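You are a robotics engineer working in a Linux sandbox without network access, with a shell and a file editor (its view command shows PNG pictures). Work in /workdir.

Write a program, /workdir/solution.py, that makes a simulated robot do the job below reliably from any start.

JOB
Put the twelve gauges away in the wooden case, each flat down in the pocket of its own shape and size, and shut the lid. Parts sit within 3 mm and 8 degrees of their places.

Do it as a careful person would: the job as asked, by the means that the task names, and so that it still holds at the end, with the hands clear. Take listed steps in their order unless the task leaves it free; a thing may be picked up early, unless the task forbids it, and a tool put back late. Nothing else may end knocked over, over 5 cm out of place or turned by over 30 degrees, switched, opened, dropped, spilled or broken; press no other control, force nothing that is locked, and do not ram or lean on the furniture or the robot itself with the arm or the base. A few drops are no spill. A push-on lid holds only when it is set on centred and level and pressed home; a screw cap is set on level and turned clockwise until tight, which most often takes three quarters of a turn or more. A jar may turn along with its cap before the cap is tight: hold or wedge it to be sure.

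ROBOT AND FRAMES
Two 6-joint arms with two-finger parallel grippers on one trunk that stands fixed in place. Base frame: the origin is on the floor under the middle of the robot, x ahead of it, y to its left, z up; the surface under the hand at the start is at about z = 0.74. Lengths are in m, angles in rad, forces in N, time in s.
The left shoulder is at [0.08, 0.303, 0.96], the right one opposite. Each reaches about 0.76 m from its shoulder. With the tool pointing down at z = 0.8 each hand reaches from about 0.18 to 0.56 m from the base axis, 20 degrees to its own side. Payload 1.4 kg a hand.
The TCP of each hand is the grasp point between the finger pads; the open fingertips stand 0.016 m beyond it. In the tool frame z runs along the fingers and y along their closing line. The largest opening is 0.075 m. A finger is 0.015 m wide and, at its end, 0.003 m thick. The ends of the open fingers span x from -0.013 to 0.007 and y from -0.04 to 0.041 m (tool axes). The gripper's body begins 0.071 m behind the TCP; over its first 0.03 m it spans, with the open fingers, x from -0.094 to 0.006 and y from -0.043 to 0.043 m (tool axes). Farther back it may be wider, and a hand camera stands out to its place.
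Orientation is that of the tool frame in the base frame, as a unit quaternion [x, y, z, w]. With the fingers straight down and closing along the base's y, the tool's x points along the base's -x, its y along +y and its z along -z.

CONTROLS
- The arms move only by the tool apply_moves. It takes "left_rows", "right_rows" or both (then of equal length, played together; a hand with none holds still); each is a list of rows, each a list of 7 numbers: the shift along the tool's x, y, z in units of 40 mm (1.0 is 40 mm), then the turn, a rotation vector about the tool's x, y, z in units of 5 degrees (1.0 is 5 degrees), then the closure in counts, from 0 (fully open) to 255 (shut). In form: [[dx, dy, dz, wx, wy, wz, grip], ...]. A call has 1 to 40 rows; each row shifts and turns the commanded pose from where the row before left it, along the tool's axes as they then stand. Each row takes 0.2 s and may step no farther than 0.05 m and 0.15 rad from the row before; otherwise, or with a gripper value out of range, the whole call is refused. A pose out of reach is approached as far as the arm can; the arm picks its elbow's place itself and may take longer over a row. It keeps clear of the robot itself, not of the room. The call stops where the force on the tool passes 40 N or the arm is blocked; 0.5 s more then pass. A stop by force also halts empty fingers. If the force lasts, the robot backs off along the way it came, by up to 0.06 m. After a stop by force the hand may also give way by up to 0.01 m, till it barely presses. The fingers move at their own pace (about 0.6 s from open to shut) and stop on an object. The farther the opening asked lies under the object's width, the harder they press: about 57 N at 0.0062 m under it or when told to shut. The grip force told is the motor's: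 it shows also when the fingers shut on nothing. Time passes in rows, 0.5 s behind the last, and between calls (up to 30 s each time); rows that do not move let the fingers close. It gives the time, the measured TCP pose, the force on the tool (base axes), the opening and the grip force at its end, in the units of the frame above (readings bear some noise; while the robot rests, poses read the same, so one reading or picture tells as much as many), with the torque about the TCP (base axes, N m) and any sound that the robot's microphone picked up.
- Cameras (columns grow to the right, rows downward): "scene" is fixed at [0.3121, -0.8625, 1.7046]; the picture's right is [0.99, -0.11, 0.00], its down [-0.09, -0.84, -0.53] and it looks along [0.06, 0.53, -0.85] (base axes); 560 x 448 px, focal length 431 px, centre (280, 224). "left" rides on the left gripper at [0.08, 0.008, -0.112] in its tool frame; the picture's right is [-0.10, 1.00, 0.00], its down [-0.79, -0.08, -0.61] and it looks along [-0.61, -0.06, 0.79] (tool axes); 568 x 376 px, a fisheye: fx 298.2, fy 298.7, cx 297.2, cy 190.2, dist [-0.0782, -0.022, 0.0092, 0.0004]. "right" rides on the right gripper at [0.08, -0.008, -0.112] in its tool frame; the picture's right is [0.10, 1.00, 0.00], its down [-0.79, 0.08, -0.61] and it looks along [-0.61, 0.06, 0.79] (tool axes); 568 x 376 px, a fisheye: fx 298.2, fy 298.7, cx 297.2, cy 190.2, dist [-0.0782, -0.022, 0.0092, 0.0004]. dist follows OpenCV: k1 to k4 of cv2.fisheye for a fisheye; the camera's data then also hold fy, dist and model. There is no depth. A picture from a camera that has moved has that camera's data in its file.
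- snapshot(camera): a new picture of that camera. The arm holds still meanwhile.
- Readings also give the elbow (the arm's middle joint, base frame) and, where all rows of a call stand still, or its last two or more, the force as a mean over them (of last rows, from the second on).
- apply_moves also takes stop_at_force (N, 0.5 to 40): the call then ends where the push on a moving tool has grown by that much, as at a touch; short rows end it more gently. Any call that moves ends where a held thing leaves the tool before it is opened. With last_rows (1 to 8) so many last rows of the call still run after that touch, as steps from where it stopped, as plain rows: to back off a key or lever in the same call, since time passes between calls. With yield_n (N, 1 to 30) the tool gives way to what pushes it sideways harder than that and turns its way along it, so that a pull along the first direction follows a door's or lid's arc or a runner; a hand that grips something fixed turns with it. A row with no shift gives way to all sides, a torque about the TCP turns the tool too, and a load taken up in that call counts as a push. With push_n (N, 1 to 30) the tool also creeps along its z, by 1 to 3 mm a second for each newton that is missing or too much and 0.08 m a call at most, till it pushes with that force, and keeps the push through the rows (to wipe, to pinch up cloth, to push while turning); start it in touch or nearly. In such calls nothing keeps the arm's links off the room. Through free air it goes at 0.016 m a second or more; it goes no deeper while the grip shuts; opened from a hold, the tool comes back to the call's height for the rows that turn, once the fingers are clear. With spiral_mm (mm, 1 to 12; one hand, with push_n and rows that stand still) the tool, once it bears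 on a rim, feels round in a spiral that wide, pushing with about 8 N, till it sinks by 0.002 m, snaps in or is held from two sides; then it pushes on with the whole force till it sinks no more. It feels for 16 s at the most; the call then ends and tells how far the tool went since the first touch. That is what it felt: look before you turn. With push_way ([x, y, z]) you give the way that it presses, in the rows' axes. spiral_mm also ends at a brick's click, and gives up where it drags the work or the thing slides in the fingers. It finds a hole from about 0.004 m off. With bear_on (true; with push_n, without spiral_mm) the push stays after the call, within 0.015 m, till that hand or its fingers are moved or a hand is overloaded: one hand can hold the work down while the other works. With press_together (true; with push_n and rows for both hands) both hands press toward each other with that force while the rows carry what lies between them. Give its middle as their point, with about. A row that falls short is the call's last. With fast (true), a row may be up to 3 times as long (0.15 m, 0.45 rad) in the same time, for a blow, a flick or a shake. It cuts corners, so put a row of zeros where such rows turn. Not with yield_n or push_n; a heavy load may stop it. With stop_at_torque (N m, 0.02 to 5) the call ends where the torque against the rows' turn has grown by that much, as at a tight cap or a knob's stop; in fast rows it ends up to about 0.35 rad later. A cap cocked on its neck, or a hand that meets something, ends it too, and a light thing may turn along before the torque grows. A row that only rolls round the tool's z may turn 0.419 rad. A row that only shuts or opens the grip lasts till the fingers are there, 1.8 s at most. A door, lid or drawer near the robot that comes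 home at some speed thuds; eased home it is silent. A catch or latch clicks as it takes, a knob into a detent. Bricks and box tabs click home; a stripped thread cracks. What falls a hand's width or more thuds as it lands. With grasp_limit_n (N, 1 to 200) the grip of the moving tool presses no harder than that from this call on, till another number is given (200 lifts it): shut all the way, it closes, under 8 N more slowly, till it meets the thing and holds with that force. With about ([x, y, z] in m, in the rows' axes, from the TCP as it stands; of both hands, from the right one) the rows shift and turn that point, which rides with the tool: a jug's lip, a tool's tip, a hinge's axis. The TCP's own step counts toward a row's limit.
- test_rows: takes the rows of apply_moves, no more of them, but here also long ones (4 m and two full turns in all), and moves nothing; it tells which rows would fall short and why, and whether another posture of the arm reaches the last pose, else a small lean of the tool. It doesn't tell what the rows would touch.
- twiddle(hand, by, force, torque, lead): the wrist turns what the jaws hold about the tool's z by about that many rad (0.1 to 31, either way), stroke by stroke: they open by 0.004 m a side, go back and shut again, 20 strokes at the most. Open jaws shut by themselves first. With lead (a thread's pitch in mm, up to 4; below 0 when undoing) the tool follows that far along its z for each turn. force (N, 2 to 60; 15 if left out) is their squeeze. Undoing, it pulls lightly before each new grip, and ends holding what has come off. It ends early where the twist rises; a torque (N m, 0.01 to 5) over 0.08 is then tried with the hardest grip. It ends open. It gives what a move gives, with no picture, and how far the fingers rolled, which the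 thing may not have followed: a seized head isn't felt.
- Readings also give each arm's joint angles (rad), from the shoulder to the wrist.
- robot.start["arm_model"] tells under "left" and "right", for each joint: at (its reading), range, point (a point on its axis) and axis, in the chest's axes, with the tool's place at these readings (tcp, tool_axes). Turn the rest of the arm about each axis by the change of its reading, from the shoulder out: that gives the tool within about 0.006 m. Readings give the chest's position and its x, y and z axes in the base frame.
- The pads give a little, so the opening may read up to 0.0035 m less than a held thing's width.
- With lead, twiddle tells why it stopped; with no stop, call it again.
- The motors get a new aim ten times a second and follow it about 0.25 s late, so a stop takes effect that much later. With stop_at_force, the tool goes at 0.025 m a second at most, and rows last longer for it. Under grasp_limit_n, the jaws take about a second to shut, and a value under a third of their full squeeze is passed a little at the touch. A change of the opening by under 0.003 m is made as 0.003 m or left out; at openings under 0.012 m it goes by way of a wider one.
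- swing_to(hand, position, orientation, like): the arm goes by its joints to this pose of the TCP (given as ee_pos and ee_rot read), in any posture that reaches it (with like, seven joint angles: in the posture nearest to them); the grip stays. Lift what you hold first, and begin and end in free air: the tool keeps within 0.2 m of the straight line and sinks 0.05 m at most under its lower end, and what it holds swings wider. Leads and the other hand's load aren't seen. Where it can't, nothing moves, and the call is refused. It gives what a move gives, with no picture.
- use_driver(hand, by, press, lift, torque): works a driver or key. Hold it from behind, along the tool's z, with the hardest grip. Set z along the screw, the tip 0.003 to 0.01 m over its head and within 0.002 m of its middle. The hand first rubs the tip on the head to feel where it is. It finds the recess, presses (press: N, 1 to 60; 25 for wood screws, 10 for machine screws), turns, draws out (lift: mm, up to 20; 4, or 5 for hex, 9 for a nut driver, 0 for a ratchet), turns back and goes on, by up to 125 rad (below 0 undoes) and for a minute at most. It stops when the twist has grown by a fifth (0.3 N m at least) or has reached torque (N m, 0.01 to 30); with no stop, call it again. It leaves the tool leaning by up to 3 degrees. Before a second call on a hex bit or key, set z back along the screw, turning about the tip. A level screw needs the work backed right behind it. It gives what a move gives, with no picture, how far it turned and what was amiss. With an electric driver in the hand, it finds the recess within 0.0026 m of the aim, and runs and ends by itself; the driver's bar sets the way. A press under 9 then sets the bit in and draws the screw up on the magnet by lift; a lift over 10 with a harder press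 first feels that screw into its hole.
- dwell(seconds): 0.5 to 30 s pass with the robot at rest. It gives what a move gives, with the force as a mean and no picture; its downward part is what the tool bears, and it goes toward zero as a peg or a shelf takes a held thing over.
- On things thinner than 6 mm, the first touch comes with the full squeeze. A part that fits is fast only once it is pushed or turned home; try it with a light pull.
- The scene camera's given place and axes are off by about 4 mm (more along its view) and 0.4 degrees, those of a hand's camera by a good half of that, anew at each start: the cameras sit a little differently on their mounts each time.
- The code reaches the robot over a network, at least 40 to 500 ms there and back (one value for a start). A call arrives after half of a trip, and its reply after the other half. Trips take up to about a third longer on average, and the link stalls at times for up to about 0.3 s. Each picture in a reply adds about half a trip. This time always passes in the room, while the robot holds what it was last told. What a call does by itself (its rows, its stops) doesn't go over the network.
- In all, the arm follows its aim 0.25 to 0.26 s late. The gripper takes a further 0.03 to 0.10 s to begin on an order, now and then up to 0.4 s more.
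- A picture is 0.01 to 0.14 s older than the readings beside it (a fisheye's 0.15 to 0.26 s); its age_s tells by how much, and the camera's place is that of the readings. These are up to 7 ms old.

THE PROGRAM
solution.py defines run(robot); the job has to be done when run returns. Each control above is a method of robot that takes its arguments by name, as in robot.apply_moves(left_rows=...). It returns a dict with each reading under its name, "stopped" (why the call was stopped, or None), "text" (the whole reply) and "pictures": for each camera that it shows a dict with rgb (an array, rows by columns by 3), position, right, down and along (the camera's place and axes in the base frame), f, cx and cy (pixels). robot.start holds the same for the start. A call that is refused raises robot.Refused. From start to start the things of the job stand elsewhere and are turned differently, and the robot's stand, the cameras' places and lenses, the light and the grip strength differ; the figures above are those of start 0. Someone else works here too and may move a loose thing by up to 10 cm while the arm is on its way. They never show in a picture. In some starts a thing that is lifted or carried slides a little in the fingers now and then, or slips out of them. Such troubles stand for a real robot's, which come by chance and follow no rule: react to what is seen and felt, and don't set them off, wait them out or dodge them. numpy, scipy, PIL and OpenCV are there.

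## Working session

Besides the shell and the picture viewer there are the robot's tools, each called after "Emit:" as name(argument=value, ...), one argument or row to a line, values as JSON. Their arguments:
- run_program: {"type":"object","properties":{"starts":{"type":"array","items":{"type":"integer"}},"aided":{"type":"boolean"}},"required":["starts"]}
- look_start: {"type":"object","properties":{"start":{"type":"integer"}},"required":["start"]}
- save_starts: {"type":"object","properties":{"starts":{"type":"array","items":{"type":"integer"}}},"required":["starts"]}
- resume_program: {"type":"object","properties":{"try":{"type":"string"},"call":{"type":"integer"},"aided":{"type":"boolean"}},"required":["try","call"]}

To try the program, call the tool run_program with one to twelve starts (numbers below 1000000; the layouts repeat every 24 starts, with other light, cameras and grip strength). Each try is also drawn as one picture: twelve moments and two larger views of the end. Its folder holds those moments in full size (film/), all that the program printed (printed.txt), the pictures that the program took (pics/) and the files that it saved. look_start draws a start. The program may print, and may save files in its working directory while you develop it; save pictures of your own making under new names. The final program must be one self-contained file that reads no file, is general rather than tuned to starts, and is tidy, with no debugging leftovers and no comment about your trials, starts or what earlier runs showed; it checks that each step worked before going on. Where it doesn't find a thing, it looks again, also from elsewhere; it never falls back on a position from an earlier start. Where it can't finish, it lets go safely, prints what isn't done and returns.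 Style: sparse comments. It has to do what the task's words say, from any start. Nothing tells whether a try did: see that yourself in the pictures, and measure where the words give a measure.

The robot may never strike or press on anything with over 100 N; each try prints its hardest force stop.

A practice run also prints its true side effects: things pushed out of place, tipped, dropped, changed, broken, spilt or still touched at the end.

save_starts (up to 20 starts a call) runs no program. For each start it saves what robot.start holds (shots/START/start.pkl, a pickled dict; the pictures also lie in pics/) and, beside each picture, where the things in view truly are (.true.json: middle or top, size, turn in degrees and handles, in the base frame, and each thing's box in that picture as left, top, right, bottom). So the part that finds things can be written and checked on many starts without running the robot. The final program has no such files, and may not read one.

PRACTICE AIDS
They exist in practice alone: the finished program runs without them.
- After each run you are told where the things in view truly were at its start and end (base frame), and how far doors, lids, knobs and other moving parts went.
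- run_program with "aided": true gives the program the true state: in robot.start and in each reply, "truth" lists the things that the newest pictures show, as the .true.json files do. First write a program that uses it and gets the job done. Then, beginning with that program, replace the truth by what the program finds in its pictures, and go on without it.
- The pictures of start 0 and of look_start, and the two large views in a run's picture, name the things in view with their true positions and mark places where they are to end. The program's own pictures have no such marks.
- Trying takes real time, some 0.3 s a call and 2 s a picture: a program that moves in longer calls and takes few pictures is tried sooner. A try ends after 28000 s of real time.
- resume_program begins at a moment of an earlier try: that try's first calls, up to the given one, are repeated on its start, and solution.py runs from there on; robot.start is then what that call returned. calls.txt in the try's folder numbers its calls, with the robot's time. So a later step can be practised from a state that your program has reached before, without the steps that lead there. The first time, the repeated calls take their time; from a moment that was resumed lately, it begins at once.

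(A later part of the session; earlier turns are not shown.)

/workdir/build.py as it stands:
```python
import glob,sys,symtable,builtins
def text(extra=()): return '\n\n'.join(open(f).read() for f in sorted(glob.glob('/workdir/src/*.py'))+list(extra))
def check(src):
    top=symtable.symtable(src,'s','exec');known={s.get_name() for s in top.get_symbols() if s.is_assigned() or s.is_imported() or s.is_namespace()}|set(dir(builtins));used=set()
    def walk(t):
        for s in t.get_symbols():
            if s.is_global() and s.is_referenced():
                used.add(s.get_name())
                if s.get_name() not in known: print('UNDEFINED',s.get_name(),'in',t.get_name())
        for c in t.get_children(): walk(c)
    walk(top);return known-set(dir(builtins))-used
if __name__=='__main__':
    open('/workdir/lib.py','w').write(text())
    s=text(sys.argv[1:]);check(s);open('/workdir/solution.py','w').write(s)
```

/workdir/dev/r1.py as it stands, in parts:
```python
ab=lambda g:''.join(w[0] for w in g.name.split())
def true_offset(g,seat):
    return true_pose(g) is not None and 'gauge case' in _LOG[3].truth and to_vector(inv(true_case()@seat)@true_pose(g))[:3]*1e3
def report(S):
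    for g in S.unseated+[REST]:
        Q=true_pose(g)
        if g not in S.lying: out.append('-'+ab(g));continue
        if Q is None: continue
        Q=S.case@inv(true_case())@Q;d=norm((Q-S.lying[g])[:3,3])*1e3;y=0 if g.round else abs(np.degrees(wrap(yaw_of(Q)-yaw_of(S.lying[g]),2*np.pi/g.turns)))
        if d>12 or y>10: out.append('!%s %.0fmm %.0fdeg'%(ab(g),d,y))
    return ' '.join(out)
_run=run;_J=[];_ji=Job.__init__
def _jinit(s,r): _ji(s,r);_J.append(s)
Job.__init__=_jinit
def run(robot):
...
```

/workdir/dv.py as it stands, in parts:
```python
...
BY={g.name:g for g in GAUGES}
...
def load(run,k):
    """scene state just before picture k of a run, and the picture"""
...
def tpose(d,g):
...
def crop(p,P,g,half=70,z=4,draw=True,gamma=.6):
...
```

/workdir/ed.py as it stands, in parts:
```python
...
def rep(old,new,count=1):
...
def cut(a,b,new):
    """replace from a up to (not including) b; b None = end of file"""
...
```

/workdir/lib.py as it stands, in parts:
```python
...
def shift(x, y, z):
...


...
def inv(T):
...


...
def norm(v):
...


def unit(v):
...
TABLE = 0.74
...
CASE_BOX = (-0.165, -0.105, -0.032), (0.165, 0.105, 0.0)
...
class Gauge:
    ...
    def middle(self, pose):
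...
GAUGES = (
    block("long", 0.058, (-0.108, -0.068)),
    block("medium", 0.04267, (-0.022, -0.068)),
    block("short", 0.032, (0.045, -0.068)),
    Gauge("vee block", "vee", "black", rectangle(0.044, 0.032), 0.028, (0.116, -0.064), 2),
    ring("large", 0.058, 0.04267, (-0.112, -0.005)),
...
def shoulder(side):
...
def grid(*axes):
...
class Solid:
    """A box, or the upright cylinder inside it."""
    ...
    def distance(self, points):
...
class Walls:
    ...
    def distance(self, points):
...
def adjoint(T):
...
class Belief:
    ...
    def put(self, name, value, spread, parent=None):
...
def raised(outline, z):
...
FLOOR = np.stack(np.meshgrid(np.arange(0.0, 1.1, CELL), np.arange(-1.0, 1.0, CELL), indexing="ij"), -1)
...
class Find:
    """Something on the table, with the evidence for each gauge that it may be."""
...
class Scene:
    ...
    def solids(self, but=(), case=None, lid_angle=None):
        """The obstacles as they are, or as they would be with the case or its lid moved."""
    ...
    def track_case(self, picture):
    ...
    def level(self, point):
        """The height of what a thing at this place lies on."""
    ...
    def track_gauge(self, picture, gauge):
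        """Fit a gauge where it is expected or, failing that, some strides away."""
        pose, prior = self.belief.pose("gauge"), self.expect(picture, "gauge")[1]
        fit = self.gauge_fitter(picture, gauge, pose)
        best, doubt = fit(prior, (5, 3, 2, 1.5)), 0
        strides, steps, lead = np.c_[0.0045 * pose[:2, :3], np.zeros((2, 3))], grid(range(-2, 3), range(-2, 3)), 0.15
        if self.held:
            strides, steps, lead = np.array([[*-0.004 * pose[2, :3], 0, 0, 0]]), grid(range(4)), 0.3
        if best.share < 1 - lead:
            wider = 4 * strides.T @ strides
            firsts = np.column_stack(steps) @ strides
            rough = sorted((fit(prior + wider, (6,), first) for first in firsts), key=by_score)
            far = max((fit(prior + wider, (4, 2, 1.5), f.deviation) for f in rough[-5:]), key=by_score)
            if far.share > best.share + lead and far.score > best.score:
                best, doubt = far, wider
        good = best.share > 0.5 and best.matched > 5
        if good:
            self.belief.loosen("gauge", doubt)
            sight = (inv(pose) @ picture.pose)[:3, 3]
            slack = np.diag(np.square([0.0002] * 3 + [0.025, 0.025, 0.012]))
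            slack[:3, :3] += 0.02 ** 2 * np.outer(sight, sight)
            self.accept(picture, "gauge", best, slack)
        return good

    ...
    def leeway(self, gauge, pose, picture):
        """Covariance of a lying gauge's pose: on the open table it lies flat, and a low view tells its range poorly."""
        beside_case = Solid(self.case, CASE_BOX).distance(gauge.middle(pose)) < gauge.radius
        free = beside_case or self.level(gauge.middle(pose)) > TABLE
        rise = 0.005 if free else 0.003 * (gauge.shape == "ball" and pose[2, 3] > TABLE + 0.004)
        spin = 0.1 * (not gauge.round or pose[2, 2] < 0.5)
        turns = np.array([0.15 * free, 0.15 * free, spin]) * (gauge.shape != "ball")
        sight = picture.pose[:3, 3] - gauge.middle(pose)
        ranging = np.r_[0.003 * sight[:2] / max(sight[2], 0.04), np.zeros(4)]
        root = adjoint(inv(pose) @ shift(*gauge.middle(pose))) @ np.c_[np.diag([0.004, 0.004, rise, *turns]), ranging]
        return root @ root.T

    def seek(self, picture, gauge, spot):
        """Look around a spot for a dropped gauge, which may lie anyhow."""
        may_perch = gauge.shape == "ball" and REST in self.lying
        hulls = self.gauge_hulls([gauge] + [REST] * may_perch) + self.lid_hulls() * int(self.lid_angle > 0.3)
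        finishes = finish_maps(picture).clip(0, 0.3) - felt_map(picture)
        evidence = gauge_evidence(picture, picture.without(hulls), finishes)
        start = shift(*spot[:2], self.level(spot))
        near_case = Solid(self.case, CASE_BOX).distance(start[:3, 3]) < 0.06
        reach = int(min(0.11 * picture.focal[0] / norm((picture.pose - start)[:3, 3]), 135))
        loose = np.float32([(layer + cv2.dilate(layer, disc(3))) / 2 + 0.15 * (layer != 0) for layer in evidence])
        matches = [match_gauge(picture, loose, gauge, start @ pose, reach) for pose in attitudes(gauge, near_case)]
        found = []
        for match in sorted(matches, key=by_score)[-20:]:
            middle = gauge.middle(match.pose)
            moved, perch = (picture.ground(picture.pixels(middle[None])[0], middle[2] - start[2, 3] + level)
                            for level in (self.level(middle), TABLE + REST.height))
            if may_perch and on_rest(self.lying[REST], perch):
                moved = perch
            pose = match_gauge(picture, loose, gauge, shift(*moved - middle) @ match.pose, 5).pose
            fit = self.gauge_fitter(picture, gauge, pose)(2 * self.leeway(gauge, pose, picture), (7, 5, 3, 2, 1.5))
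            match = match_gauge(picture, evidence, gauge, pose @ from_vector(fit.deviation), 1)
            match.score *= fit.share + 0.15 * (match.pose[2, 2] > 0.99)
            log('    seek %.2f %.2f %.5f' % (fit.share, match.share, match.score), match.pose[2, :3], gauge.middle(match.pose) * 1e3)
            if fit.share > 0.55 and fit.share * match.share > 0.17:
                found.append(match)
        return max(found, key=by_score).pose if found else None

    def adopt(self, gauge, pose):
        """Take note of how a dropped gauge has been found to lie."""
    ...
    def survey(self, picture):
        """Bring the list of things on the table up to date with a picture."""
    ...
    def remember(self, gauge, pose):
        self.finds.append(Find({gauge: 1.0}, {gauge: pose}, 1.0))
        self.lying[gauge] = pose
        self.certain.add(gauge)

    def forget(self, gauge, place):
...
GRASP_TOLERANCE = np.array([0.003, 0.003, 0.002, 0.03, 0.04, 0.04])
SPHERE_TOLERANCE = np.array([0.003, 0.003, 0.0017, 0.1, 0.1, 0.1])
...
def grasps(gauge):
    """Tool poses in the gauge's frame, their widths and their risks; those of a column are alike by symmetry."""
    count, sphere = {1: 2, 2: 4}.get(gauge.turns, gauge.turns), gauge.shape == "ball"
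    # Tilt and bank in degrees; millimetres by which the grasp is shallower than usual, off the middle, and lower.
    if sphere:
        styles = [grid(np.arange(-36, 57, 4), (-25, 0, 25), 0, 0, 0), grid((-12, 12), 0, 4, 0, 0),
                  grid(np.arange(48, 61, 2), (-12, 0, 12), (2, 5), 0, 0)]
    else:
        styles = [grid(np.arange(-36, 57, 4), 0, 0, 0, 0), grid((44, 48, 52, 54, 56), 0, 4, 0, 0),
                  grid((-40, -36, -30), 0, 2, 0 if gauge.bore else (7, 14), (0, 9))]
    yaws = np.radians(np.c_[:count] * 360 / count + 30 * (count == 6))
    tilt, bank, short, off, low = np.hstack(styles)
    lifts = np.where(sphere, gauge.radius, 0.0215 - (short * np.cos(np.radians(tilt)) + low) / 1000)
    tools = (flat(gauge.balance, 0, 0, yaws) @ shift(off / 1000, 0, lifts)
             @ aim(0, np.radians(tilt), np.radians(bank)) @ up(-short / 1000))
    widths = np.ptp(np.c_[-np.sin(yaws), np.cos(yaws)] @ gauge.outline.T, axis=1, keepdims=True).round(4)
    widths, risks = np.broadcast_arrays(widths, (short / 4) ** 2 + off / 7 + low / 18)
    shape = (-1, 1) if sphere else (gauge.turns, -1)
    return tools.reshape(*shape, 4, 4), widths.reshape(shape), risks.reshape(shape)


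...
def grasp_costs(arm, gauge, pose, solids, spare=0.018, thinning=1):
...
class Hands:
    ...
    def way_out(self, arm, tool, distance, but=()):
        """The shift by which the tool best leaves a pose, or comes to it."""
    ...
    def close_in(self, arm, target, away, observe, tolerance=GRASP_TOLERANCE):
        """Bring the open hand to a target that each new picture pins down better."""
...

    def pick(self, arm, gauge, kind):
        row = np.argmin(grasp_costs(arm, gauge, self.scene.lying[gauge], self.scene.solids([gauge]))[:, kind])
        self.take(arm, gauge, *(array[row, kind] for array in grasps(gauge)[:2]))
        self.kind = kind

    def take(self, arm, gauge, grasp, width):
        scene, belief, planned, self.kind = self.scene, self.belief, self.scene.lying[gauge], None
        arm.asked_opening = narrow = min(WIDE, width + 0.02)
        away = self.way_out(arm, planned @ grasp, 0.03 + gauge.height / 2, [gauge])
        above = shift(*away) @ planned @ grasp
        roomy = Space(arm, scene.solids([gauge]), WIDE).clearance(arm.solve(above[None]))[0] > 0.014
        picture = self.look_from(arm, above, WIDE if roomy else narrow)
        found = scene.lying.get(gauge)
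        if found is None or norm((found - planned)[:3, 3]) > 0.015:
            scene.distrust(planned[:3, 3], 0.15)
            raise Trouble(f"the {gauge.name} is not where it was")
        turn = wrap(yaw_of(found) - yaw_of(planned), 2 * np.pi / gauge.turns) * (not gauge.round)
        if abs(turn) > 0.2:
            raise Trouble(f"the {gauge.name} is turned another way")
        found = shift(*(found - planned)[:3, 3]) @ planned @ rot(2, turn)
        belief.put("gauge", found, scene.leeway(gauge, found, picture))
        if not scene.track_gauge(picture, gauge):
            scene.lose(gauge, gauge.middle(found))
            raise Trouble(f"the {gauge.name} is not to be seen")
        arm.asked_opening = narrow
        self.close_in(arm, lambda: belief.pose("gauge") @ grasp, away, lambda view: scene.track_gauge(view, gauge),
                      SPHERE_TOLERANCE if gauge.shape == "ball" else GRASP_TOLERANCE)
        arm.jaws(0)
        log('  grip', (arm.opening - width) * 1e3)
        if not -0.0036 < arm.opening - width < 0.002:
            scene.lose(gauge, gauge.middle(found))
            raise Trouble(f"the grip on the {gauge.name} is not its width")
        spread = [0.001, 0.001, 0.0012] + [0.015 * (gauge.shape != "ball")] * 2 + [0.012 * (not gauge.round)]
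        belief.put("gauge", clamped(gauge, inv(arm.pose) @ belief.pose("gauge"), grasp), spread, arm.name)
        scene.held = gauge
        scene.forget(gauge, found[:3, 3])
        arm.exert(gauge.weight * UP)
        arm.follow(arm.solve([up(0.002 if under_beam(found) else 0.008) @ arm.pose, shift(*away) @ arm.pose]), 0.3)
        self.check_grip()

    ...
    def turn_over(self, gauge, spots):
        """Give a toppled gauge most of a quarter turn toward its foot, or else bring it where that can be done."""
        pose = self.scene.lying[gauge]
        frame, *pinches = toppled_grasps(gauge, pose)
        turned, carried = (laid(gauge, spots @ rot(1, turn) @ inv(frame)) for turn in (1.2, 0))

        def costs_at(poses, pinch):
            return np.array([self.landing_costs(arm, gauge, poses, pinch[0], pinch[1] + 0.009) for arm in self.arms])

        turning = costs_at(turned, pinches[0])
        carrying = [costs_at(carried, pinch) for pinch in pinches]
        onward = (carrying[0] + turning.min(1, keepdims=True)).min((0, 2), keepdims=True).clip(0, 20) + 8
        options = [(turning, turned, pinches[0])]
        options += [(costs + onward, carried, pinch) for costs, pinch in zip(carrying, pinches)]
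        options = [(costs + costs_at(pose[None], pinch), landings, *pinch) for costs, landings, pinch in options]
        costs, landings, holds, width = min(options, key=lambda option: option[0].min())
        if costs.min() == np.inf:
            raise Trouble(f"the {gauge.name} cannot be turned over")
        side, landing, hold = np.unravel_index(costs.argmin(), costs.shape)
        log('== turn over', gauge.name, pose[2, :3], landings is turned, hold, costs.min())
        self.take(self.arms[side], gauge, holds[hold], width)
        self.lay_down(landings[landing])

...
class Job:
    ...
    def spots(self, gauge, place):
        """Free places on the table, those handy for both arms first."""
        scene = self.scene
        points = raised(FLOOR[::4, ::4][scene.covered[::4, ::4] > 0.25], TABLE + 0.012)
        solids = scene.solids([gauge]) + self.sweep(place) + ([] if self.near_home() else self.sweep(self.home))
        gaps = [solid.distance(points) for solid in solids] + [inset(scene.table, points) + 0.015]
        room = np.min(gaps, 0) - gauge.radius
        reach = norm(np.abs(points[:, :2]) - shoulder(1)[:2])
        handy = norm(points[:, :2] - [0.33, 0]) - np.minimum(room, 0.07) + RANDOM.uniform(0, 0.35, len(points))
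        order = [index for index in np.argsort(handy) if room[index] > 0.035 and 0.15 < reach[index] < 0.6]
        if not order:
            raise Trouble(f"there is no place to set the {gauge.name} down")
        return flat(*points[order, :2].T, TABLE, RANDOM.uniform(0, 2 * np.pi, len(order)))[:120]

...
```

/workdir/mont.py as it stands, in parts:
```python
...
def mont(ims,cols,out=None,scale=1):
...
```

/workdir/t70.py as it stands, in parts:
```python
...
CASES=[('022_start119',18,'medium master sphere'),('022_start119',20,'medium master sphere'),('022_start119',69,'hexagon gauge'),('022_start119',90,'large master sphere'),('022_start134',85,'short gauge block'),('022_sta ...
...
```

```bash
cd /workdir && cat src/h_case.py
```

```text
# ---------------------------------------------------------------- the lid

LID_STAYS, LID_FALLS = np.radians([45, 27])


def lid_holds():
    """Tool poses on the lid, a row for each place and closing line: pinching the tab or the frame, or pressing."""
    angles = np.radians(np.arange(-180, 180, 5))
    rails = [(x, -0.197) for x in (-0.15, -0.09, 0.09, 0.15)] + [(x, -0.15) for x in (-0.153, 0.153)]
    holds = [(flat(0, y, z, s * np.pi / 2), 0.05) for y, z in ((-0.2235, 0.014), (-0.229, 0.0165)) for s in (1, -1)]
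    holds += [(shift(x, y, 0.02) @ rot(0, s * np.pi / 2), 0.04) for x, y in rails for s in (1, -1)]
    holds += [(flat(x, -0.195, 0.058, yaw), 0.0) for x in (-0.14, 0, 0.14) for yaw in np.arange(8) * np.pi / 4]
    frames, widths = (np.array(column) for column in zip(*holds))
    slant_costs = np.where(widths[:, None] > 0, 0, np.where(np.abs(angles) < 0.9, 1 + angles ** 2, np.inf))
    return frames[:, None] @ aim(0, angles), widths, slant_costs, frames[:, 1, 3] < -0.225


class Lid:
    def __init__(self, hands):
        self.hands, self.scene, self.belief = hands, hands.scene, hands.belief
        self.sure = True

    def plan(self, arm, angles, may_fall):
        """The hold that takes the lid farthest through the angles: its merit, its width and its poses on the lid."""
        holds, widths, extra, shallow = lid_holds()
        layers, moves = [], np.arange(-2, 3)
        for angle in angles:
            tools = self.scene.case @ lid_frame(angle) @ holds
            costs = extra + pose_costs(arm, tools, tools @ up(-0.03), self.scene.solids(lid_angle=angle),
                                       WIDE * np.c_[widths > 0])
            costs[shallow] += 2 if angle > LID_STAYS else 50
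            if angles[-1] > angles[0] or angle < LID_STAYS:
                costs[widths == 0] += 20 if may_fall else np.inf
            if layers:
                costs += np.min([np.roll(layers[-1], move, 1) + 0.3 * move ** 2 for move in moves], 0)
            layers.append(costs)
        counts = np.arange(len(angles))[:, None, None]
        merits = 20 * np.abs(angles[counts] - angles[0]) - np.array(layers) / (counts + 1)
        merits += RANDOM.uniform(0, 0 if self.sure else 3, (len(widths), 1))
        merits[0] = merits[(angles > LID_FALLS * may_fall) & (angles < LID_STAYS)] = -np.inf
        last, hold, spin = np.unravel_index(merits.argmax(), merits.shape)
        spins = [spin]
        for layer in layers[:last][::-1]:
            before = (spins[0] + moves) % layer.shape[1]
            spins.insert(0, before[np.argmin(layer[hold, before] + 0.3 * moves ** 2)])
        return merits.max(), arm, widths[hold], holds[hold, spins]

    def measure(self, doubt):
        self.belief.loosen("case", on_table(0.004, 0.02))
        seen = False
        for camera in ("scene", self.hands.arm.name):
            seen |= self.scene.track_lid(self.scene.look(camera), 0.05 if seen else doubt)
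        return seen

    def angle_at(self, tool, hold):
        """The lid's angle, going by the place of the tool that has hold of it."""
        reached, shut = (carry(T, PINCH[None])[0] for T in (inv(self.scene.case @ lid_frame(0)) @ tool, hold))
        return np.angle(complex(*shut[1:]) / complex(*reached[1:]))

    def lead(self, arm, holds, end):
        case = self.scene.case
        path = arm.solve(case @ lid_frame(np.linspace(self.scene.lid_angle, end, len(holds))) @ holds)
        if end == 0 and len(path) > 5:
            arm.follow(path[1:-4], 0.25)
            path = path[-5:]
        arm.follow(path[1:], 0.25 if end else 0.07)
        for _ in range(1 + (end > 0)):
            arm.settle()
            further = np.clip(end - self.angle_at(arm.pose, holds[-1]), -0.12, 0.12)
            log('  short', np.degrees(further), arm.opening)
            further = further if end else min(further - 0.025, 0)
            if abs(further) > 0.02:
                arm.follow([arm.solve(case @ lid_frame(further) @ inv(case @ lid_frame(0)) @ arm.aimed)], 0.06)

    def stroke(self, arm, width, angles, holds):
        scene = self.scene
        log('== lid', arm.name, np.degrees(angles[[0, -1]]), width, carry(holds[0], PINCH[None])[0] * 1e3)

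        def first():
            return self.belief.pose("lid") @ holds[0]

        arm.asked_opening = WIDE * (width > 0)
        self.hands.go(arm, first() @ up(-0.04))
        picture = scene.look(arm.name)
        if not scene.track_lid(picture, 0.03 if self.sure else 0.8):
            scene.track_lid(picture, 2.0)
        if abs(scene.lid_angle - angles[0]) > 0.08:
            return
        self.sure = False
        try:
            self.hands.close_in(arm, first, -first()[:3, 2], scene.track_lid, GRASP_TOLERANCE * [1, 2, 1.3, 3, 2, 2])
            arm.jaws(0)
            if abs(arm.opening - width) > 0.006:
                raise Trouble("the grip has missed the lid")
            self.lead(arm, holds if width else up(-0.01) @ holds, angles[-1])
            self.sure = abs(arm.opening - width) < 0.006
        finally:
            arm.hold_here()
            arm.jaws(WIDE * (width > 0))
            reached = min(self.angle_at(arm.pose, holds[-1]), LID_OPEN)
            self.belief.value["lid"] = lid_frame(reached * (reached > LID_FALLS))
            with contextlib.suppress(Trouble):
                arm.slide(arm.pose @ up(-0.04), 0.2)
            self.sure &= self.measure(0.1 if self.sure else 2.0) or self.measure(2.0)

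    def swing(self, target, tolerance, may_fall=False):
        """Take the lid as near to an angle as the hands can; if it may fall, leave the last bit to its weight."""
        for _ in range(5):
            start = np.clip(self.scene.lid_angle, 0, LID_OPEN)
            if abs(start - target) < tolerance:
                return
            angles = np.linspace(start, target, int(abs(target - start) / 0.09) + 2)
            plans = [self.plan(arm, angles, may_fall) for arm in self.hands.arms]
            merit, arm, width, holds = max(plans, key=lambda plan: plan[0])
            if merit == -np.inf:
                return
            self.stroke(arm, width, angles[:len(holds)], holds)


# ---------------------------------------------------------------- sliding the case

GYRATION = 0.13
CASE_WEIGHT, CASE_BALANCE = 13.0, (0.0, 0.02)
GRIP_LEVER = 0.04
WRIST_SPRING = 220.0


def displacement(a, b):
    return np.hypot(norm((a - b)[..., :2, 3]), GYRATION * wrap(yaw_of(a) - yaw_of(b)))


def halfway(a, b, share):
    return flat(*(a + share * (b - a))[:3, 3], yaw_of(a) + share * wrap(yaw_of(b) - yaw_of(a)))


def gap_to_case(cases, thing, pose):
    rim = carry(pose, loop(thing.outline, 0.01, 0.03)[:, :3])
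    return Solid(np.eye(4), CASE_BOX).distance(carry(inv(cases), rim)).min(-1)


def dragged(case, goal, centre, handle):
    """Poses, a centimetre apart, through which a handle takes the case with no more twist than a grip bears."""
    lever = handle - centre
    twisting = np.array([lever[1], -lever[0], GYRATION])
    limit, twisting = GRIP_LEVER / norm(twisting), unit(twisting)
    poses = [case @ shift(*centre)]
    for _ in range(18):
        wanted = unit(to_vector(inv(poses[-1]) @ goal @ shift(*centre))[[0, 1, 5]] * [1, 1, GYRATION])
        twist = wanted @ twisting
        borne = np.clip(twist, -limit, limit)
        x, y, turn = 0.01 * (borne * twisting + np.sqrt(1 - borne ** 2) * unit(wanted - twist * twisting))
        poses.append(poses[-1] @ flat(x, y, 0, turn / GYRATION))
    return np.array(poses) @ shift(*-centre)


class Slider:
    """Slides the open case, pinched between its outside and the wall of an empty pocket."""

    def __init__(self, hands):
        self.hands, self.scene, self.belief = hands, hands.scene, hands.belief
        self.failures = 0

    def handles(self):
        """The frame of each pinch, its width and its risk."""
        for gauge in self.scene.unseated:
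            outline = pocket_outline(gauge)
            for corner, normal, length in zip(outline, normals_of(outline), norm(np.roll(outline, -1, 0) - outline)):
                width = np.abs(normal) @ CASE_BOX[1][:2] - normal @ corner
                if np.abs(normal).max() > 0.999 and normal[1] < 0.5 and width < 0.035:
                    middle = gauge.pocket + normal * (normal @ (corner - gauge.pocket) + width / 2)
                    yield flat(*middle, 0, np.arctan2(-normal[0], normal[1])), width, 2.0 * (length < 0.03)

    def fits(self, poses):
        """Whether the case may stand at these poses."""
        fine = inset(self.scene.table, carry(poses, corners(*CASE_BOX))).min(-1) > -0.03
        for gauge, pose in self.scene.lying.items():
            fine &= gap_to_case(poses, gauge, pose) > min(0.01, gap_to_case(self.scene.case, gauge, pose))
        return fine

    def posture(self, frame, width, poses):
        """The cost, the arm and the tool's pose on the case that suit a stroke best."""
        yaw, tilt = grid([0, np.pi], np.arange(-4, 8) * 0.11)
        holds = frame @ aim(yaw, tilt)
        holds = up(-0.0105 - carry(holds, FINGERTIP)[..., 2].min(1)) @ holds
        costs = (tilt / 0.5) ** 2 + RANDOM.uniform(0, 3 * self.failures, (2, 1))
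        for pose in poses[[0, len(poses) // 2, -1]]:
            solids = [Solid(up(-0.02) @ pose, CASE_BOX), *self.scene.solids(case=pose)[1:]]
            costs += [pose_costs(arm, pose @ holds, up(0.03) @ pose @ holds, solids, width + 0.016) / 3
                      for arm in self.hands.arms]
        side, index = np.unravel_index(costs.argmin(), costs.shape)
        return costs.min(), self.hands.arms[side], holds[index]

    def loads(self, handle):
        """How much of the weight the hand takes, how much is left on the table, and where that bears."""
        seated = list(self.scene.seated)
        lift = min(2 + 0.4 * sum(gauge.weight for gauge in seated), 8)
        weights = np.array([CASE_WEIGHT, -lift] + [gauge.weight for gauge in seated])
        places = raised([CASE_BALANCE, handle[:2, 3]] + [gauge.pocket for gauge in seated], 0)
        return lift, weights.sum(), weights @ places / weights.sum()

    def plan(self, goal):
        scene, options = self.scene, []
        for frame, width, risk in self.handles():
            poses = dragged(scene.case, goal, self.loads(frame)[2], frame[:3, 3])
            gains = displacement(scene.case, goal) - displacement(poses, goal) - 0.002 * np.arange(len(poses))
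            gains[1:] *= np.cumprod(self.fits(poses[1:]))
            for last in range(gains.argmax(), 0, -3):
                cost, arm, hold = self.posture(frame, width, poses[:last + 1])
                if cost < np.inf:
                    options.append((gains[last] * np.exp(-0.1 * (cost + risk)), arm, hold, width, poses[1:last + 1]))
        if not options:
            raise Trouble("the case cannot be slid any nearer to its goal")
        return max(options, key=lambda option: option[0])[1:]

    def drag(self, arm, tools, lift, weight):
        """Lead the tool through poses, pulling harder for as long as it lags."""
        force, width = 0.8 * weight * unit((tools[0] - arm.pose)[:3, 3] * [1, 1, 0]), arm.opening
        index = stops = 0
        for _ in range(len(tools) + 10):
            arm.exert(force + lift * UP)
            try:
                arm.follow([arm.solve(tools[index])], 0.1)
            except Trouble:
                stops += 1
            lag = (tools[index] - arm.pose)[:3, 3] * [1, 1, 0]
            log('  drag', index, force, (tools[index] - arm.pose)[:3, 3] * 1e3, to_vector(inv(tools[index]) @ arm.pose)[3:] * 1e3, arm.opening)
            if stops > 3 or abs(arm.opening - width) > 0.004 or index == len(tools) - 1 and norm(lag) < 0.007:
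                return
            force += WRIST_SPRING * lag * min(1, 0.012 / norm(lag))
            force *= min(1, 26 / norm(force))
            index = min(index + (norm(lag) < 0.02), len(tools) - 1)

    def stroke(self, goal):
        scene, hands = self.scene, self.hands
        arm, hold, width, path = self.plan(goal)
        path = inv(scene.case) @ path
        log('== slide', arm.name, carry(hold, PINCH[None])[0] * 1e3, '%.0f' % np.degrees(lean_of(hold)), len(path), 'expect', to_vector(path[-1])[[0, 1, 5]] * 1e3, 'goal', to_vector(inv(scene.case) @ goal)[[0, 1, 5]] * 1e3)
        self.failures += 1
        arm.asked_opening = width + 0.016
        hands.go(arm, up(0.035) @ scene.case @ hold)
        scene.look(arm.name)
        hands.close_in(arm, lambda: scene.case @ hold, UP, lambda picture: None)
        arm.jaws(0)
        if abs(arm.opening - width) > 0.004:
            raise Trouble("the grip has missed the case")
        start, hold = scene.case, inv(scene.case) @ arm.pose
        try:
            self.drag(arm, start @ path @ hold, *self.loads(hold)[:2])
        finally:
            arm.exert()
            arm.hold_here()
            turned = rot(2, yaw_of(arm.pose @ inv(hold)))
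            self.belief.value["case"] = shift(*(arm.pose - turned @ hold)[:2, 3], RIM) @ turned
            self.belief.loosen("case", on_table(0.01, 0.08))
            arm.jaws(width + 0.014)
            arm.slide(up(0.035) @ arm.pose, 0.2)
            for camera in ("scene", arm.name):
                scene.look(camera)
        log('  moved', to_vector(inv(start) @ scene.case)[[0, 1, 5]] * 1e3)
        if displacement(scene.case, goal) > displacement(start, goal) - 0.002:
            raise Trouble("the case has not come any nearer to its goal")
        self.failures = 0
```

```bash
cd /workdir && cp -r src src_ctx10a && cat ed.py && sed -n 1,60p mock.py
```

```text
import glob
def rep(old,new,count=1):
    hits=[f for f in sorted(glob.glob('/workdir/src/*.py')) if old in open(f).read()]
    n=sum(open(f).read().count(old) for f in hits)
    if n==0 or (count and n!=count): print('!! %d matches:'%n,old[:70]);return
    for f in hits: s=open(f).read();open(f,'w').write(s.replace(old,new))
def cut(a,b,new):
    """replace from a up to (not including) b; b None = end of file"""
    hits=[f for f in sorted(glob.glob('/workdir/src/*.py')) if a in open(f).read()]
    if len(hits)!=1: print('!! %d files:'%len(hits),a[:70]);return
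    s=open(hits[0]).read();i=s.index(a);j=len(s) if b is None else s.index(b,i+1);open(hits[0],'w').write(s[:i]+new+s[j:])
"""mock.py layouts... : planning-only runs (world = belief); logs in runs/mock_N"""
import os,sys,time,traceback,pickle;os.environ['OPENBLAS_NUM_THREADS']='1'
import build,ld
exec(compile(build.text(),'/workdir/lib.py','exec'));open('/workdir/lib.py','w').write(build.text())
cv2.setNumThreads(1);np.set_printoptions(linewidth=220,suppress=True,formatter={"float":lambda x:"%.0f"%x})
class W: pass
def log(*a): print('%6.1f'%W.t,*a,file=W.f,flush=True)
def report(S): return 'cpu %.0f'%(time.process_time()-W.c0)+''.join(' -'+g.name for g in S.unseated if g not in S.lying)
def true_offset(*a): return ''
def where(t):
    W.n+=1
    if W.n>8: raise SystemError('cut off')
    return str(t)+' @'+'>'.join(f.name for f in traceback.extract_tb(t.__traceback__)[1:])
def alltruth(i):
    T=ld.truth(i)
    for j in (i+24,i-24):
        if 0<=j<40:
            for k,t in ld.truth(j).items(): T.setdefault(k,t)
    return T
def setup(i):
    os.makedirs(f'runs/mock_{i:02d}',exist_ok=True);W.f=open(f'runs/mock_{i:02d}/log.txt','w');W.t=W.n=W.pics=0;W.c0=time.process_time();W.T=alltruth(i)
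    W.true={g:flat(*W.T[g.name]['centre'][:2],W.T[g.name]['centre'][2]-g.height/2,np.radians(W.T[g.name]['yaw'])*(not g.round)) for g in (*GAUGES,REST) if g.name in W.T}
    r=Mock(i);W.J=J=Job(r);J.scene.seated={g for g in GAUGES if g not in W.true}
    rg=np.random.default_rng(i)
    for h in SIDES: J.scene.belief.value[h,'offset']=rg.normal(0,1,6)*JOINT_ERRORS['offset'][1]/1000
    return J
class Mock:
    class Refused(Exception): pass
    def __init__(s,i): s.start=ld.start(i);s.r=dict(s.start,stopped=None,text='');s.cmd={};s.q={}
    def snapshot(s,camera): W.t+=.5;W.pics+=1;return s.start
    def dwell(s,seconds): W.t+=.8;return s.r
    def swing_to(s,hand,position,orientation,like):
        s.cmd[hand]=shift(*position);s.cmd[hand][:3,:3]=Rotation.from_quat(orientation).as_matrix();s.q[hand]=inverse(SIDES[hand],s.cmd[hand]);W.t+=1;return s.r
    def apply_moves(s,**kw):
        h='left' if 'left_rows' in kw else 'right';Q=[];S=W.J.scene;arm=S.arms[h];names=[f.name for f in traceback.extract_stack()][3:-2]
        for row in kw[h+'_rows']:
            v=np.array(row[:6])*ROW_UNITS;assert norm(v[:3])<=.05 and norm(v[3:])<=.15
            s.cmd[h]=s.cmd[h]@from_vector(v);c=inverse(SIDES[h],s.cmd[h]);g=gravity_torque(c);c=c+DROOP*g-S.belief.exerted(h,c)/STIFFNESS;f=FRICTION+LOAD_FRICTION*abs(g)
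            s.q[h]=np.clip(s.q[h],c-f,c+f);W.t+=.2
        W.t+=1;T=forward(SIDES[h],s.q[h]);s.r[h+'_ee_pos']=T[:3,3];s.r[h+'_ee_rot']=Rotation.from_matrix(T[:3,:3]).as_quat()
        o=WIDE*(1-row[6]/255)
        if o>0: s.r[h+'_opening']=o
        elif names[-1]=='jaws': s.r[h+'_opening']=float(sys._getframe(3).f_locals.get('width',0))
        elif s.r[h+'_opening']==s.r.get(h+'last'): s.r[h+'_opening']=0.
        if o>0: s.r[h+'last']=o
        return s.r
def snap(self,camera,data=None):
    p=Picture(camera+' camera',data or self.robot.snapshot(camera)['pictures'][camera]);p.pose=self.belief.pose(p.camera);H=[]
    for n,a in self.arms.items(): H+=[carry(a.pose,x) for x in hand_hulls(a.side,a.opening)] if n==camera else [c+r*BALL for c,r in zip(*arm_balls(a.side,a.q,a.opening))]
    p.clear=p.without(H+[s.corners() for s in TRUNK]*(camera=='scene'))
    if camera in SIDES: self.open_view.setdefault(camera,copy.copy(p))
    return p
def find_case(self,pictures):
    c=W.T['gauge case'];self.belief.value['case']=self.belief.value['room']=flat(*c['centre'][:2],RIM,np.radians(c['yaw']));p=pictures[0];p.balance();self.map_table(p,p.without(self.case_hulls()))
    for p in pictures[1:]: p.balance();self.map_table(p,p.without(self.case_hulls()))
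    self.table=cv2.convexHull(cv2.boxPoints(cv2.minAreaRect(self.table.astype(np.float32))))[:,0].astype(float);return True
def survey(self,p):
    m=p.without(self.case_hulls());self.covered=np.maximum(self.covered,view_quality(p,m,FLOOR.reshape(-1,2)).reshape(self.covered.shape))
    for g in list(W.true):
        if view_quality(p,m,W.true[g][None,:2,3])[0]>.3: self.remember(g,W.true.pop(g))
```

```bash
cd /workdir && cat > e20.py <<'EOF'
from ed import *
rep('''        points = raised(FLOOR[::4, ::4][scene.covered[::4, ::4] > 0.25], TABLE + 0.012)
''','''        points, unseen = raised(FLOOR[::4, ::4].reshape(-1, 2), TABLE + 0.012), scene.covered[::4, ::4].ravel() < 0.25
''')
rep('''        order = [index for index in np.argsort(handy) if room[index] > 0.035 and 0.15 < reach[index] < 0.6]
''','''        order = [n for n in np.argsort(handy + 0.2 * unseen) if room[n] > 0.035 and 0.15 < reach[n] < 0.6]
''')
rep('''                  grid((-40, -36, -30), 0, 2, 0 if gauge.bore else (7, 14), (0, 9))]
''','''                  grid((-40, -36, -30), 0, 2, 0 if gauge.bore else (7, 14), (0, 9)),
                  grid((48, 52), 0, 2, () if gauge.bore else (-7, -12), 0)]
''')
rep("(short / 4) ** 2 + off / 7 + low / 18","(short / 4) ** 2 + np.abs(off) / 7 + low / 18")
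rep('''    def pick(self, arm, gauge, kind):
        row = np.argmin(grasp_costs(arm, gauge, self.scene.lying[gauge], self.scene.solids([gauge]))[:, kind])
''','''    def supposed(self, gauge):
        """Where a gauge is taken to lie: one that seems just out of reach may well be a little nearer."""
        pose, fixtures = self.scene.lying[gauge], self.scene.solids(GAUGES)[3:]
        outward = (pose[:3, 3] - shoulder(np.sign(pose[1, 3]))) * [1, 1, 0]
        for step in (0, 0.006, 0.012, 0.018) if norm(outward) > 0.66 else ():
            nearer = shift(*-step * unit(outward)) @ pose
            if any(grasp_costs(arm, gauge, nearer, fixtures).min() < np.inf for arm in self.arms):
                return nearer
        return pose

    def pick(self, arm, gauge, kind):
        row = np.argmin(grasp_costs(arm, gauge, self.supposed(gauge), self.scene.solids([gauge]))[:, kind])
''')
rep('''        away = self.way_out(arm, planned @ grasp, 0.03 + gauge.height / 2, [gauge])
        above = shift(*away) @ planned @ grasp
''','''        tool = self.supposed(gauge) @ grasp
        away = self.way_out(arm, tool, 0.03 + gauge.height / 2, [gauge])
        above = shift(*away) @ tool
''')
rep('''        self.close_in(arm, lambda: belief.pose("gauge") @ grasp, away, lambda view: scene.track_gauge(view, gauge),
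                      SPHERE_TOLERANCE if gauge.shape == "ball" else GRASP_TOLERANCE)
''','''        try:
            self.close_in(arm, lambda: belief.pose("gauge") @ grasp, away, lambda view: scene.track_gauge(view, gauge),
                          SPHERE_TOLERANCE if gauge.shape == "ball" else GRASP_TOLERANCE)
        except Trouble:
            scene.forget(gauge, found[:3, 3])
            scene.adopt(gauge, belief.pose("gauge"))
            raise
''')
rep("self.finds.append(Find({gauge: 1.0}, {gauge: pose}, 1.0))","self.finds.append(Find({gauge: 1.0}, {gauge: pose}, 1.0, 1.0))")
rep('''        pose = self.scene.lying[gauge]
        return min(grasp_costs(arm, gauge, pose, solids, thinning=2)''','''        pose = self.hands.supposed(gauge)
        return min(grasp_costs(arm, gauge, pose, solids, thinning=2)''')
rep('''            solids = scene.solids([gauge])
            start = np.array([grasp_costs(arm, gauge, scene.lying[gauge], solids).min(0) for arm in hands.arms])
''','''            pose, solids = hands.supposed(gauge), scene.solids([gauge])
            start = np.array([grasp_costs(arm, gauge, pose, solids).min(0) for arm in hands.arms])
''')
rep('''        strides, steps, lead = np.c_[0.0045 * pose[:2, :3], np.zeros((2, 3))], grid(range(-2, 3), range(-2, 3)), 0.15
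''','''        count = int(np.clip(np.sqrt(np.trace(prior[:3, :3])) / 0.0015, 2, 6))
        strides, lead = np.c_[0.0045 * pose[:2, :3], np.zeros((2, 3))], 0.15
        steps = grid(*[range(-count, count + 1)] * 2)
''')
rep("            wider = 4 * strides.T @ strides\n","            wider = (2 + count) * strides.T @ strides\n")
EOF
python3 e20.py && python3 build.py dev/hook.py dev/r1.py && cat >> t70.py <<'EOF'
ims=[]
for run,k,n in CASES:
    S,p=load(run,k);g=BY[n];S.track_case(p);S.survey(p);found=S.lying.get(g);S.belief.put('gauge',found,S.leeway(g,found,p));t=time.time();ok=S.track_gauge(p,g)
    print(ok,'%.2fs'%(time.time()-t),(S.belief.pose('gauge')-found)[:3,3]*1e3);ims.append(crop(p,S.belief.pose('gauge'),g,half=70,z=2))
mont(ims,4,'v/m.png')
EOF
python3 t70.py | tail -8
```

```text
True 0.22s [-1.6 17.3  0. ]
True 0.23s [-13.8   6.6   0. ]
False 0.14s [0. 0. 0.]
False 0.12s [0. 0. 0.]
False 0.13s [0. 0. 0.]
False 0.22s [0. 0. 0.]
True 0.22s [-2.3 10.1  0. ]
False 0.20s [0. 0. 0.]
```

View /workdir/v/m.png

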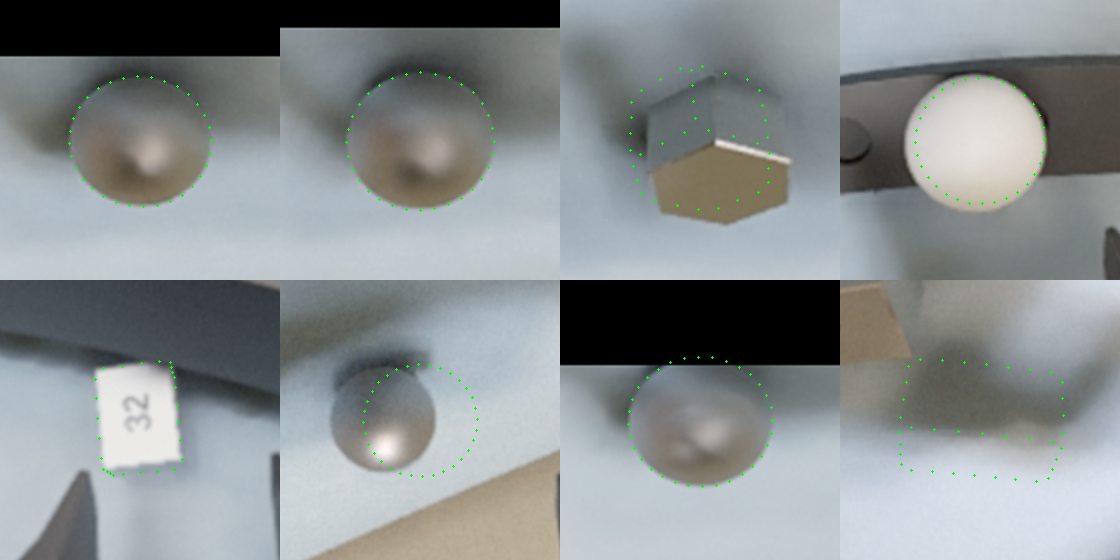

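```bash
cd /workdir && cat > e21.py <<'EOF'
from ed import *
cut('''        """Covariance of a lying gauge's pose''','''    def seek(self''','''        """Covariance of a lying gauge's pose: on the open table it lies flat, which helps little in a low view."""
        beside_case = Solid(self.case, CASE_BOX).distance(gauge.middle(pose)) < gauge.radius
        free = beside_case or self.level(gauge.middle(pose)) > TABLE
        sight = picture.pose[:3, 3] - gauge.middle(pose)
        ranging = np.r_[0.003 * sight[:2] / max(sight[2], 0.04), np.zeros(4)]
        rise = 0.005 if free else 0.003 * (gauge.shape == "ball" and pose[2, 3] > TABLE + 0.004)
        rise = np.clip(norm(ranging) - 0.003, rise, 0.005)
        spin = 0.1 * (not gauge.round or pose[2, 2] < 0.5)
        turns = np.array([0.15 * free, 0.15 * free, spin]) * (gauge.shape != "ball")
        root = adjoint(inv(pose) @ shift(*gauge.middle(pose))) @ np.c_[np.diag([0.004, 0.004, rise, *turns]), ranging]
        return root @ root.T

''')
rep('''            scene.adopt(gauge, belief.pose("gauge"))
''','''            scene.adopt(gauge, shift(*(belief.pose("gauge") - found)[:2, 3], 0) @ found)
''')
EOF
python3 e21.py && python3 build.py dev/hook.py dev/r1.py && python3 t70.py | cut -c1-170
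```

```text
022_start119 18 medium master sphere cal True moved [0. 0. 0.] err [12.  10.9  0.5] sd [ 8.4  7.2  8.   6.8 14.3  7.5] True 0.03 32.0
022_start119 20 medium master sphere cal True moved [0. 0. 0.] err [18.6 10.1  0.5] sd [ 8.   6.4  7.   5.3 10.   4.5] True 0.12 32.0
022_start119 69 hexagon gauge cal True moved [-0.1  0.   0. ] err [-11.3  16.    0. ] sd [  5.5   4.6   1.4   1.9   5.8 100.1] True 0.21 31.0
022_start119 90 large master sphere cal True moved [  3.5   4.1 -10. ] err [  2.7  20.  -11.7] sd [4.3 4.1 0.8 2.2 1.8 1.9] False 0.34 32.0
022_start134 85 short gauge block cal True moved [12.1 -8.5  0. ] err [ 5.3 -0.4  0. ] sd [  5.1   4.4   1.2   6.4   8.7 100.2] False 0.50 26.0
022_start135 31 medium master sphere cal True moved [ 1. -1.  0.] err [ 1.9 -1.6  0.5] sd [8.4 6.2 5.1 1.7 4.9 3.2] True 0.25 32.0
022_start143 16 medium master sphere cal True moved [0. 0. 0.] err [13.   9.2  0.5] sd [ 8.1  7.6  8.2  7.2 14.9  7.5] True 0.09 32.0
022_start91 37 medium gauge block cal True moved [-0.1 -0.   0. ] err [26.3 46.4  0. ] sd [  4.2   6.3   1.7   1.7   1.2 100. ] False 0.12 33.5
True 0.38s [-3.3 17.6 -6. ]
True 0.38s [-14.8   6.4  -4.4]
True 0.24s [4.8 3.8 0.2]
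False 0.20s [0. 0. 0.]
False 0.21s [0. 0. 0.]
True 0.38s [  2.4 -13.7  -6.8]
True 0.37s [-3.4 10.4 -4.7]
False 0.30s [0. 0. 0.]
```

```bash
cd /workdir && cat t62.py | head -30; cat > t74.py <<'EOF'
from dv import *
for k in (32,33):
    S,p=load('022_start135',k);g=BY['medium master sphere'];S.track_case(p);T=tpose(S.d,g);r=S.seek(p,g,T[:3,3]);print(None if r is None else (r-T)[:3,3]*1e3)
EOF
python3 t74.py; timeout 500 python3 mock.py 15 23 | cut -c1-200
```

```text
from dv import *
import lib
lib.log=lambda *a:0
for run,k,n,t,c in pickle.load(open('v/seek.pkl','rb')):
    if len(sys.argv)>1 and sys.argv[1] not in n: continue
    g=BY[n]
    try: S,p=load(run,k)
    except Exception as e: print(run,k,'load',repr(e)[:50]);continue
    S.track_case(p);d=S.d
    c=d['truth']['gauge case'];TC=flat(*c['centre'][:2],RIM,np.radians(c['yaw']));Q=(S.case@inv(TC)@shift(*t['centre']))[:3,3]
    P=S.seek(p,g,Q+[0.01,0.01,0])
    print(run,k,n,None if P is None else ((g.middle(P)-Q)*1e3,P[2,2].round(2)))
15 seated 12 lid 0 off 12 t 715 pics 80 cpu 27 moves 14 lid 1 slide 2 troubles 0 
23 seated 12 lid 0 off 0 t 776 pics 84 cpu 39 moves 14 lid 3 slide 0 troubles 0 Traceback (most recent call last):
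  File "/workdir/t74.py", line 3, in <module>
    S,p=load('022_start135',k);g=BY['medium master sphere'];S.track_case(p);T=tpose(S.d,g);r=S.seek(p,g,T[:3,3]);print(None if r is None else (r-T)[:3,3]*1e3)
                                                                                             ~~~~~~^^^^^^^^^^^^^
  File "/workdir/lib.py", line 1277, in seek
    log('    seek %.2f %.2f %.5f' % (fit.share, match.share, match.score), match.pose[2, :3], gauge.middle(match.pose) * 1e3)
    ^^^
NameError: name 'log' is not defined
```

```bash
cd /workdir && sed -i '1a import lib;lib.log=lambda *a:0' t74.py && python3 t74.py; python3 build.py dev/hook.py dev/r1.py; cat dev/r1.py | head -40
```

```text
[  6.5 -13.4  -6.5]
None
ab=lambda g:''.join(w[0] for w in g.name.split())
def true_offset(g,seat):
    return true_pose(g) is not None and 'gauge case' in _LOG[3].truth and to_vector(inv(true_case()@seat)@true_pose(g))[:3]*1e3
def report(S):
    for g in S.unseated+[REST]:
        Q=true_pose(g)
        if g not in S.lying: out.append('-'+ab(g));continue
        if Q is None: continue
        Q=S.case@inv(true_case())@Q;d=norm((Q-S.lying[g])[:3,3])*1e3;y=0 if g.round else abs(np.degrees(wrap(yaw_of(Q)-yaw_of(S.lying[g]),2*np.pi/g.turns)))
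        if d>12 or y>10: out.append('!%s %.0fmm %.0fdeg'%(ab(g),d,y))
    return ' '.join(out)
_run=run;_J=[];_ji=Job.__init__
def _jinit(s,r): _ji(s,r);_J.append(s)
Job.__init__=_jinit
def run(robot):
    try: _run(Spy(robot))
    except Exception: log('CRASH',_tb.format_exc());print('CRASH',len(_J[0].scene.seated))
    J=_J[0];log('== end',len(J.scene.seated),np.degrees(J.scene.lid_angle),report(J.scene))
```

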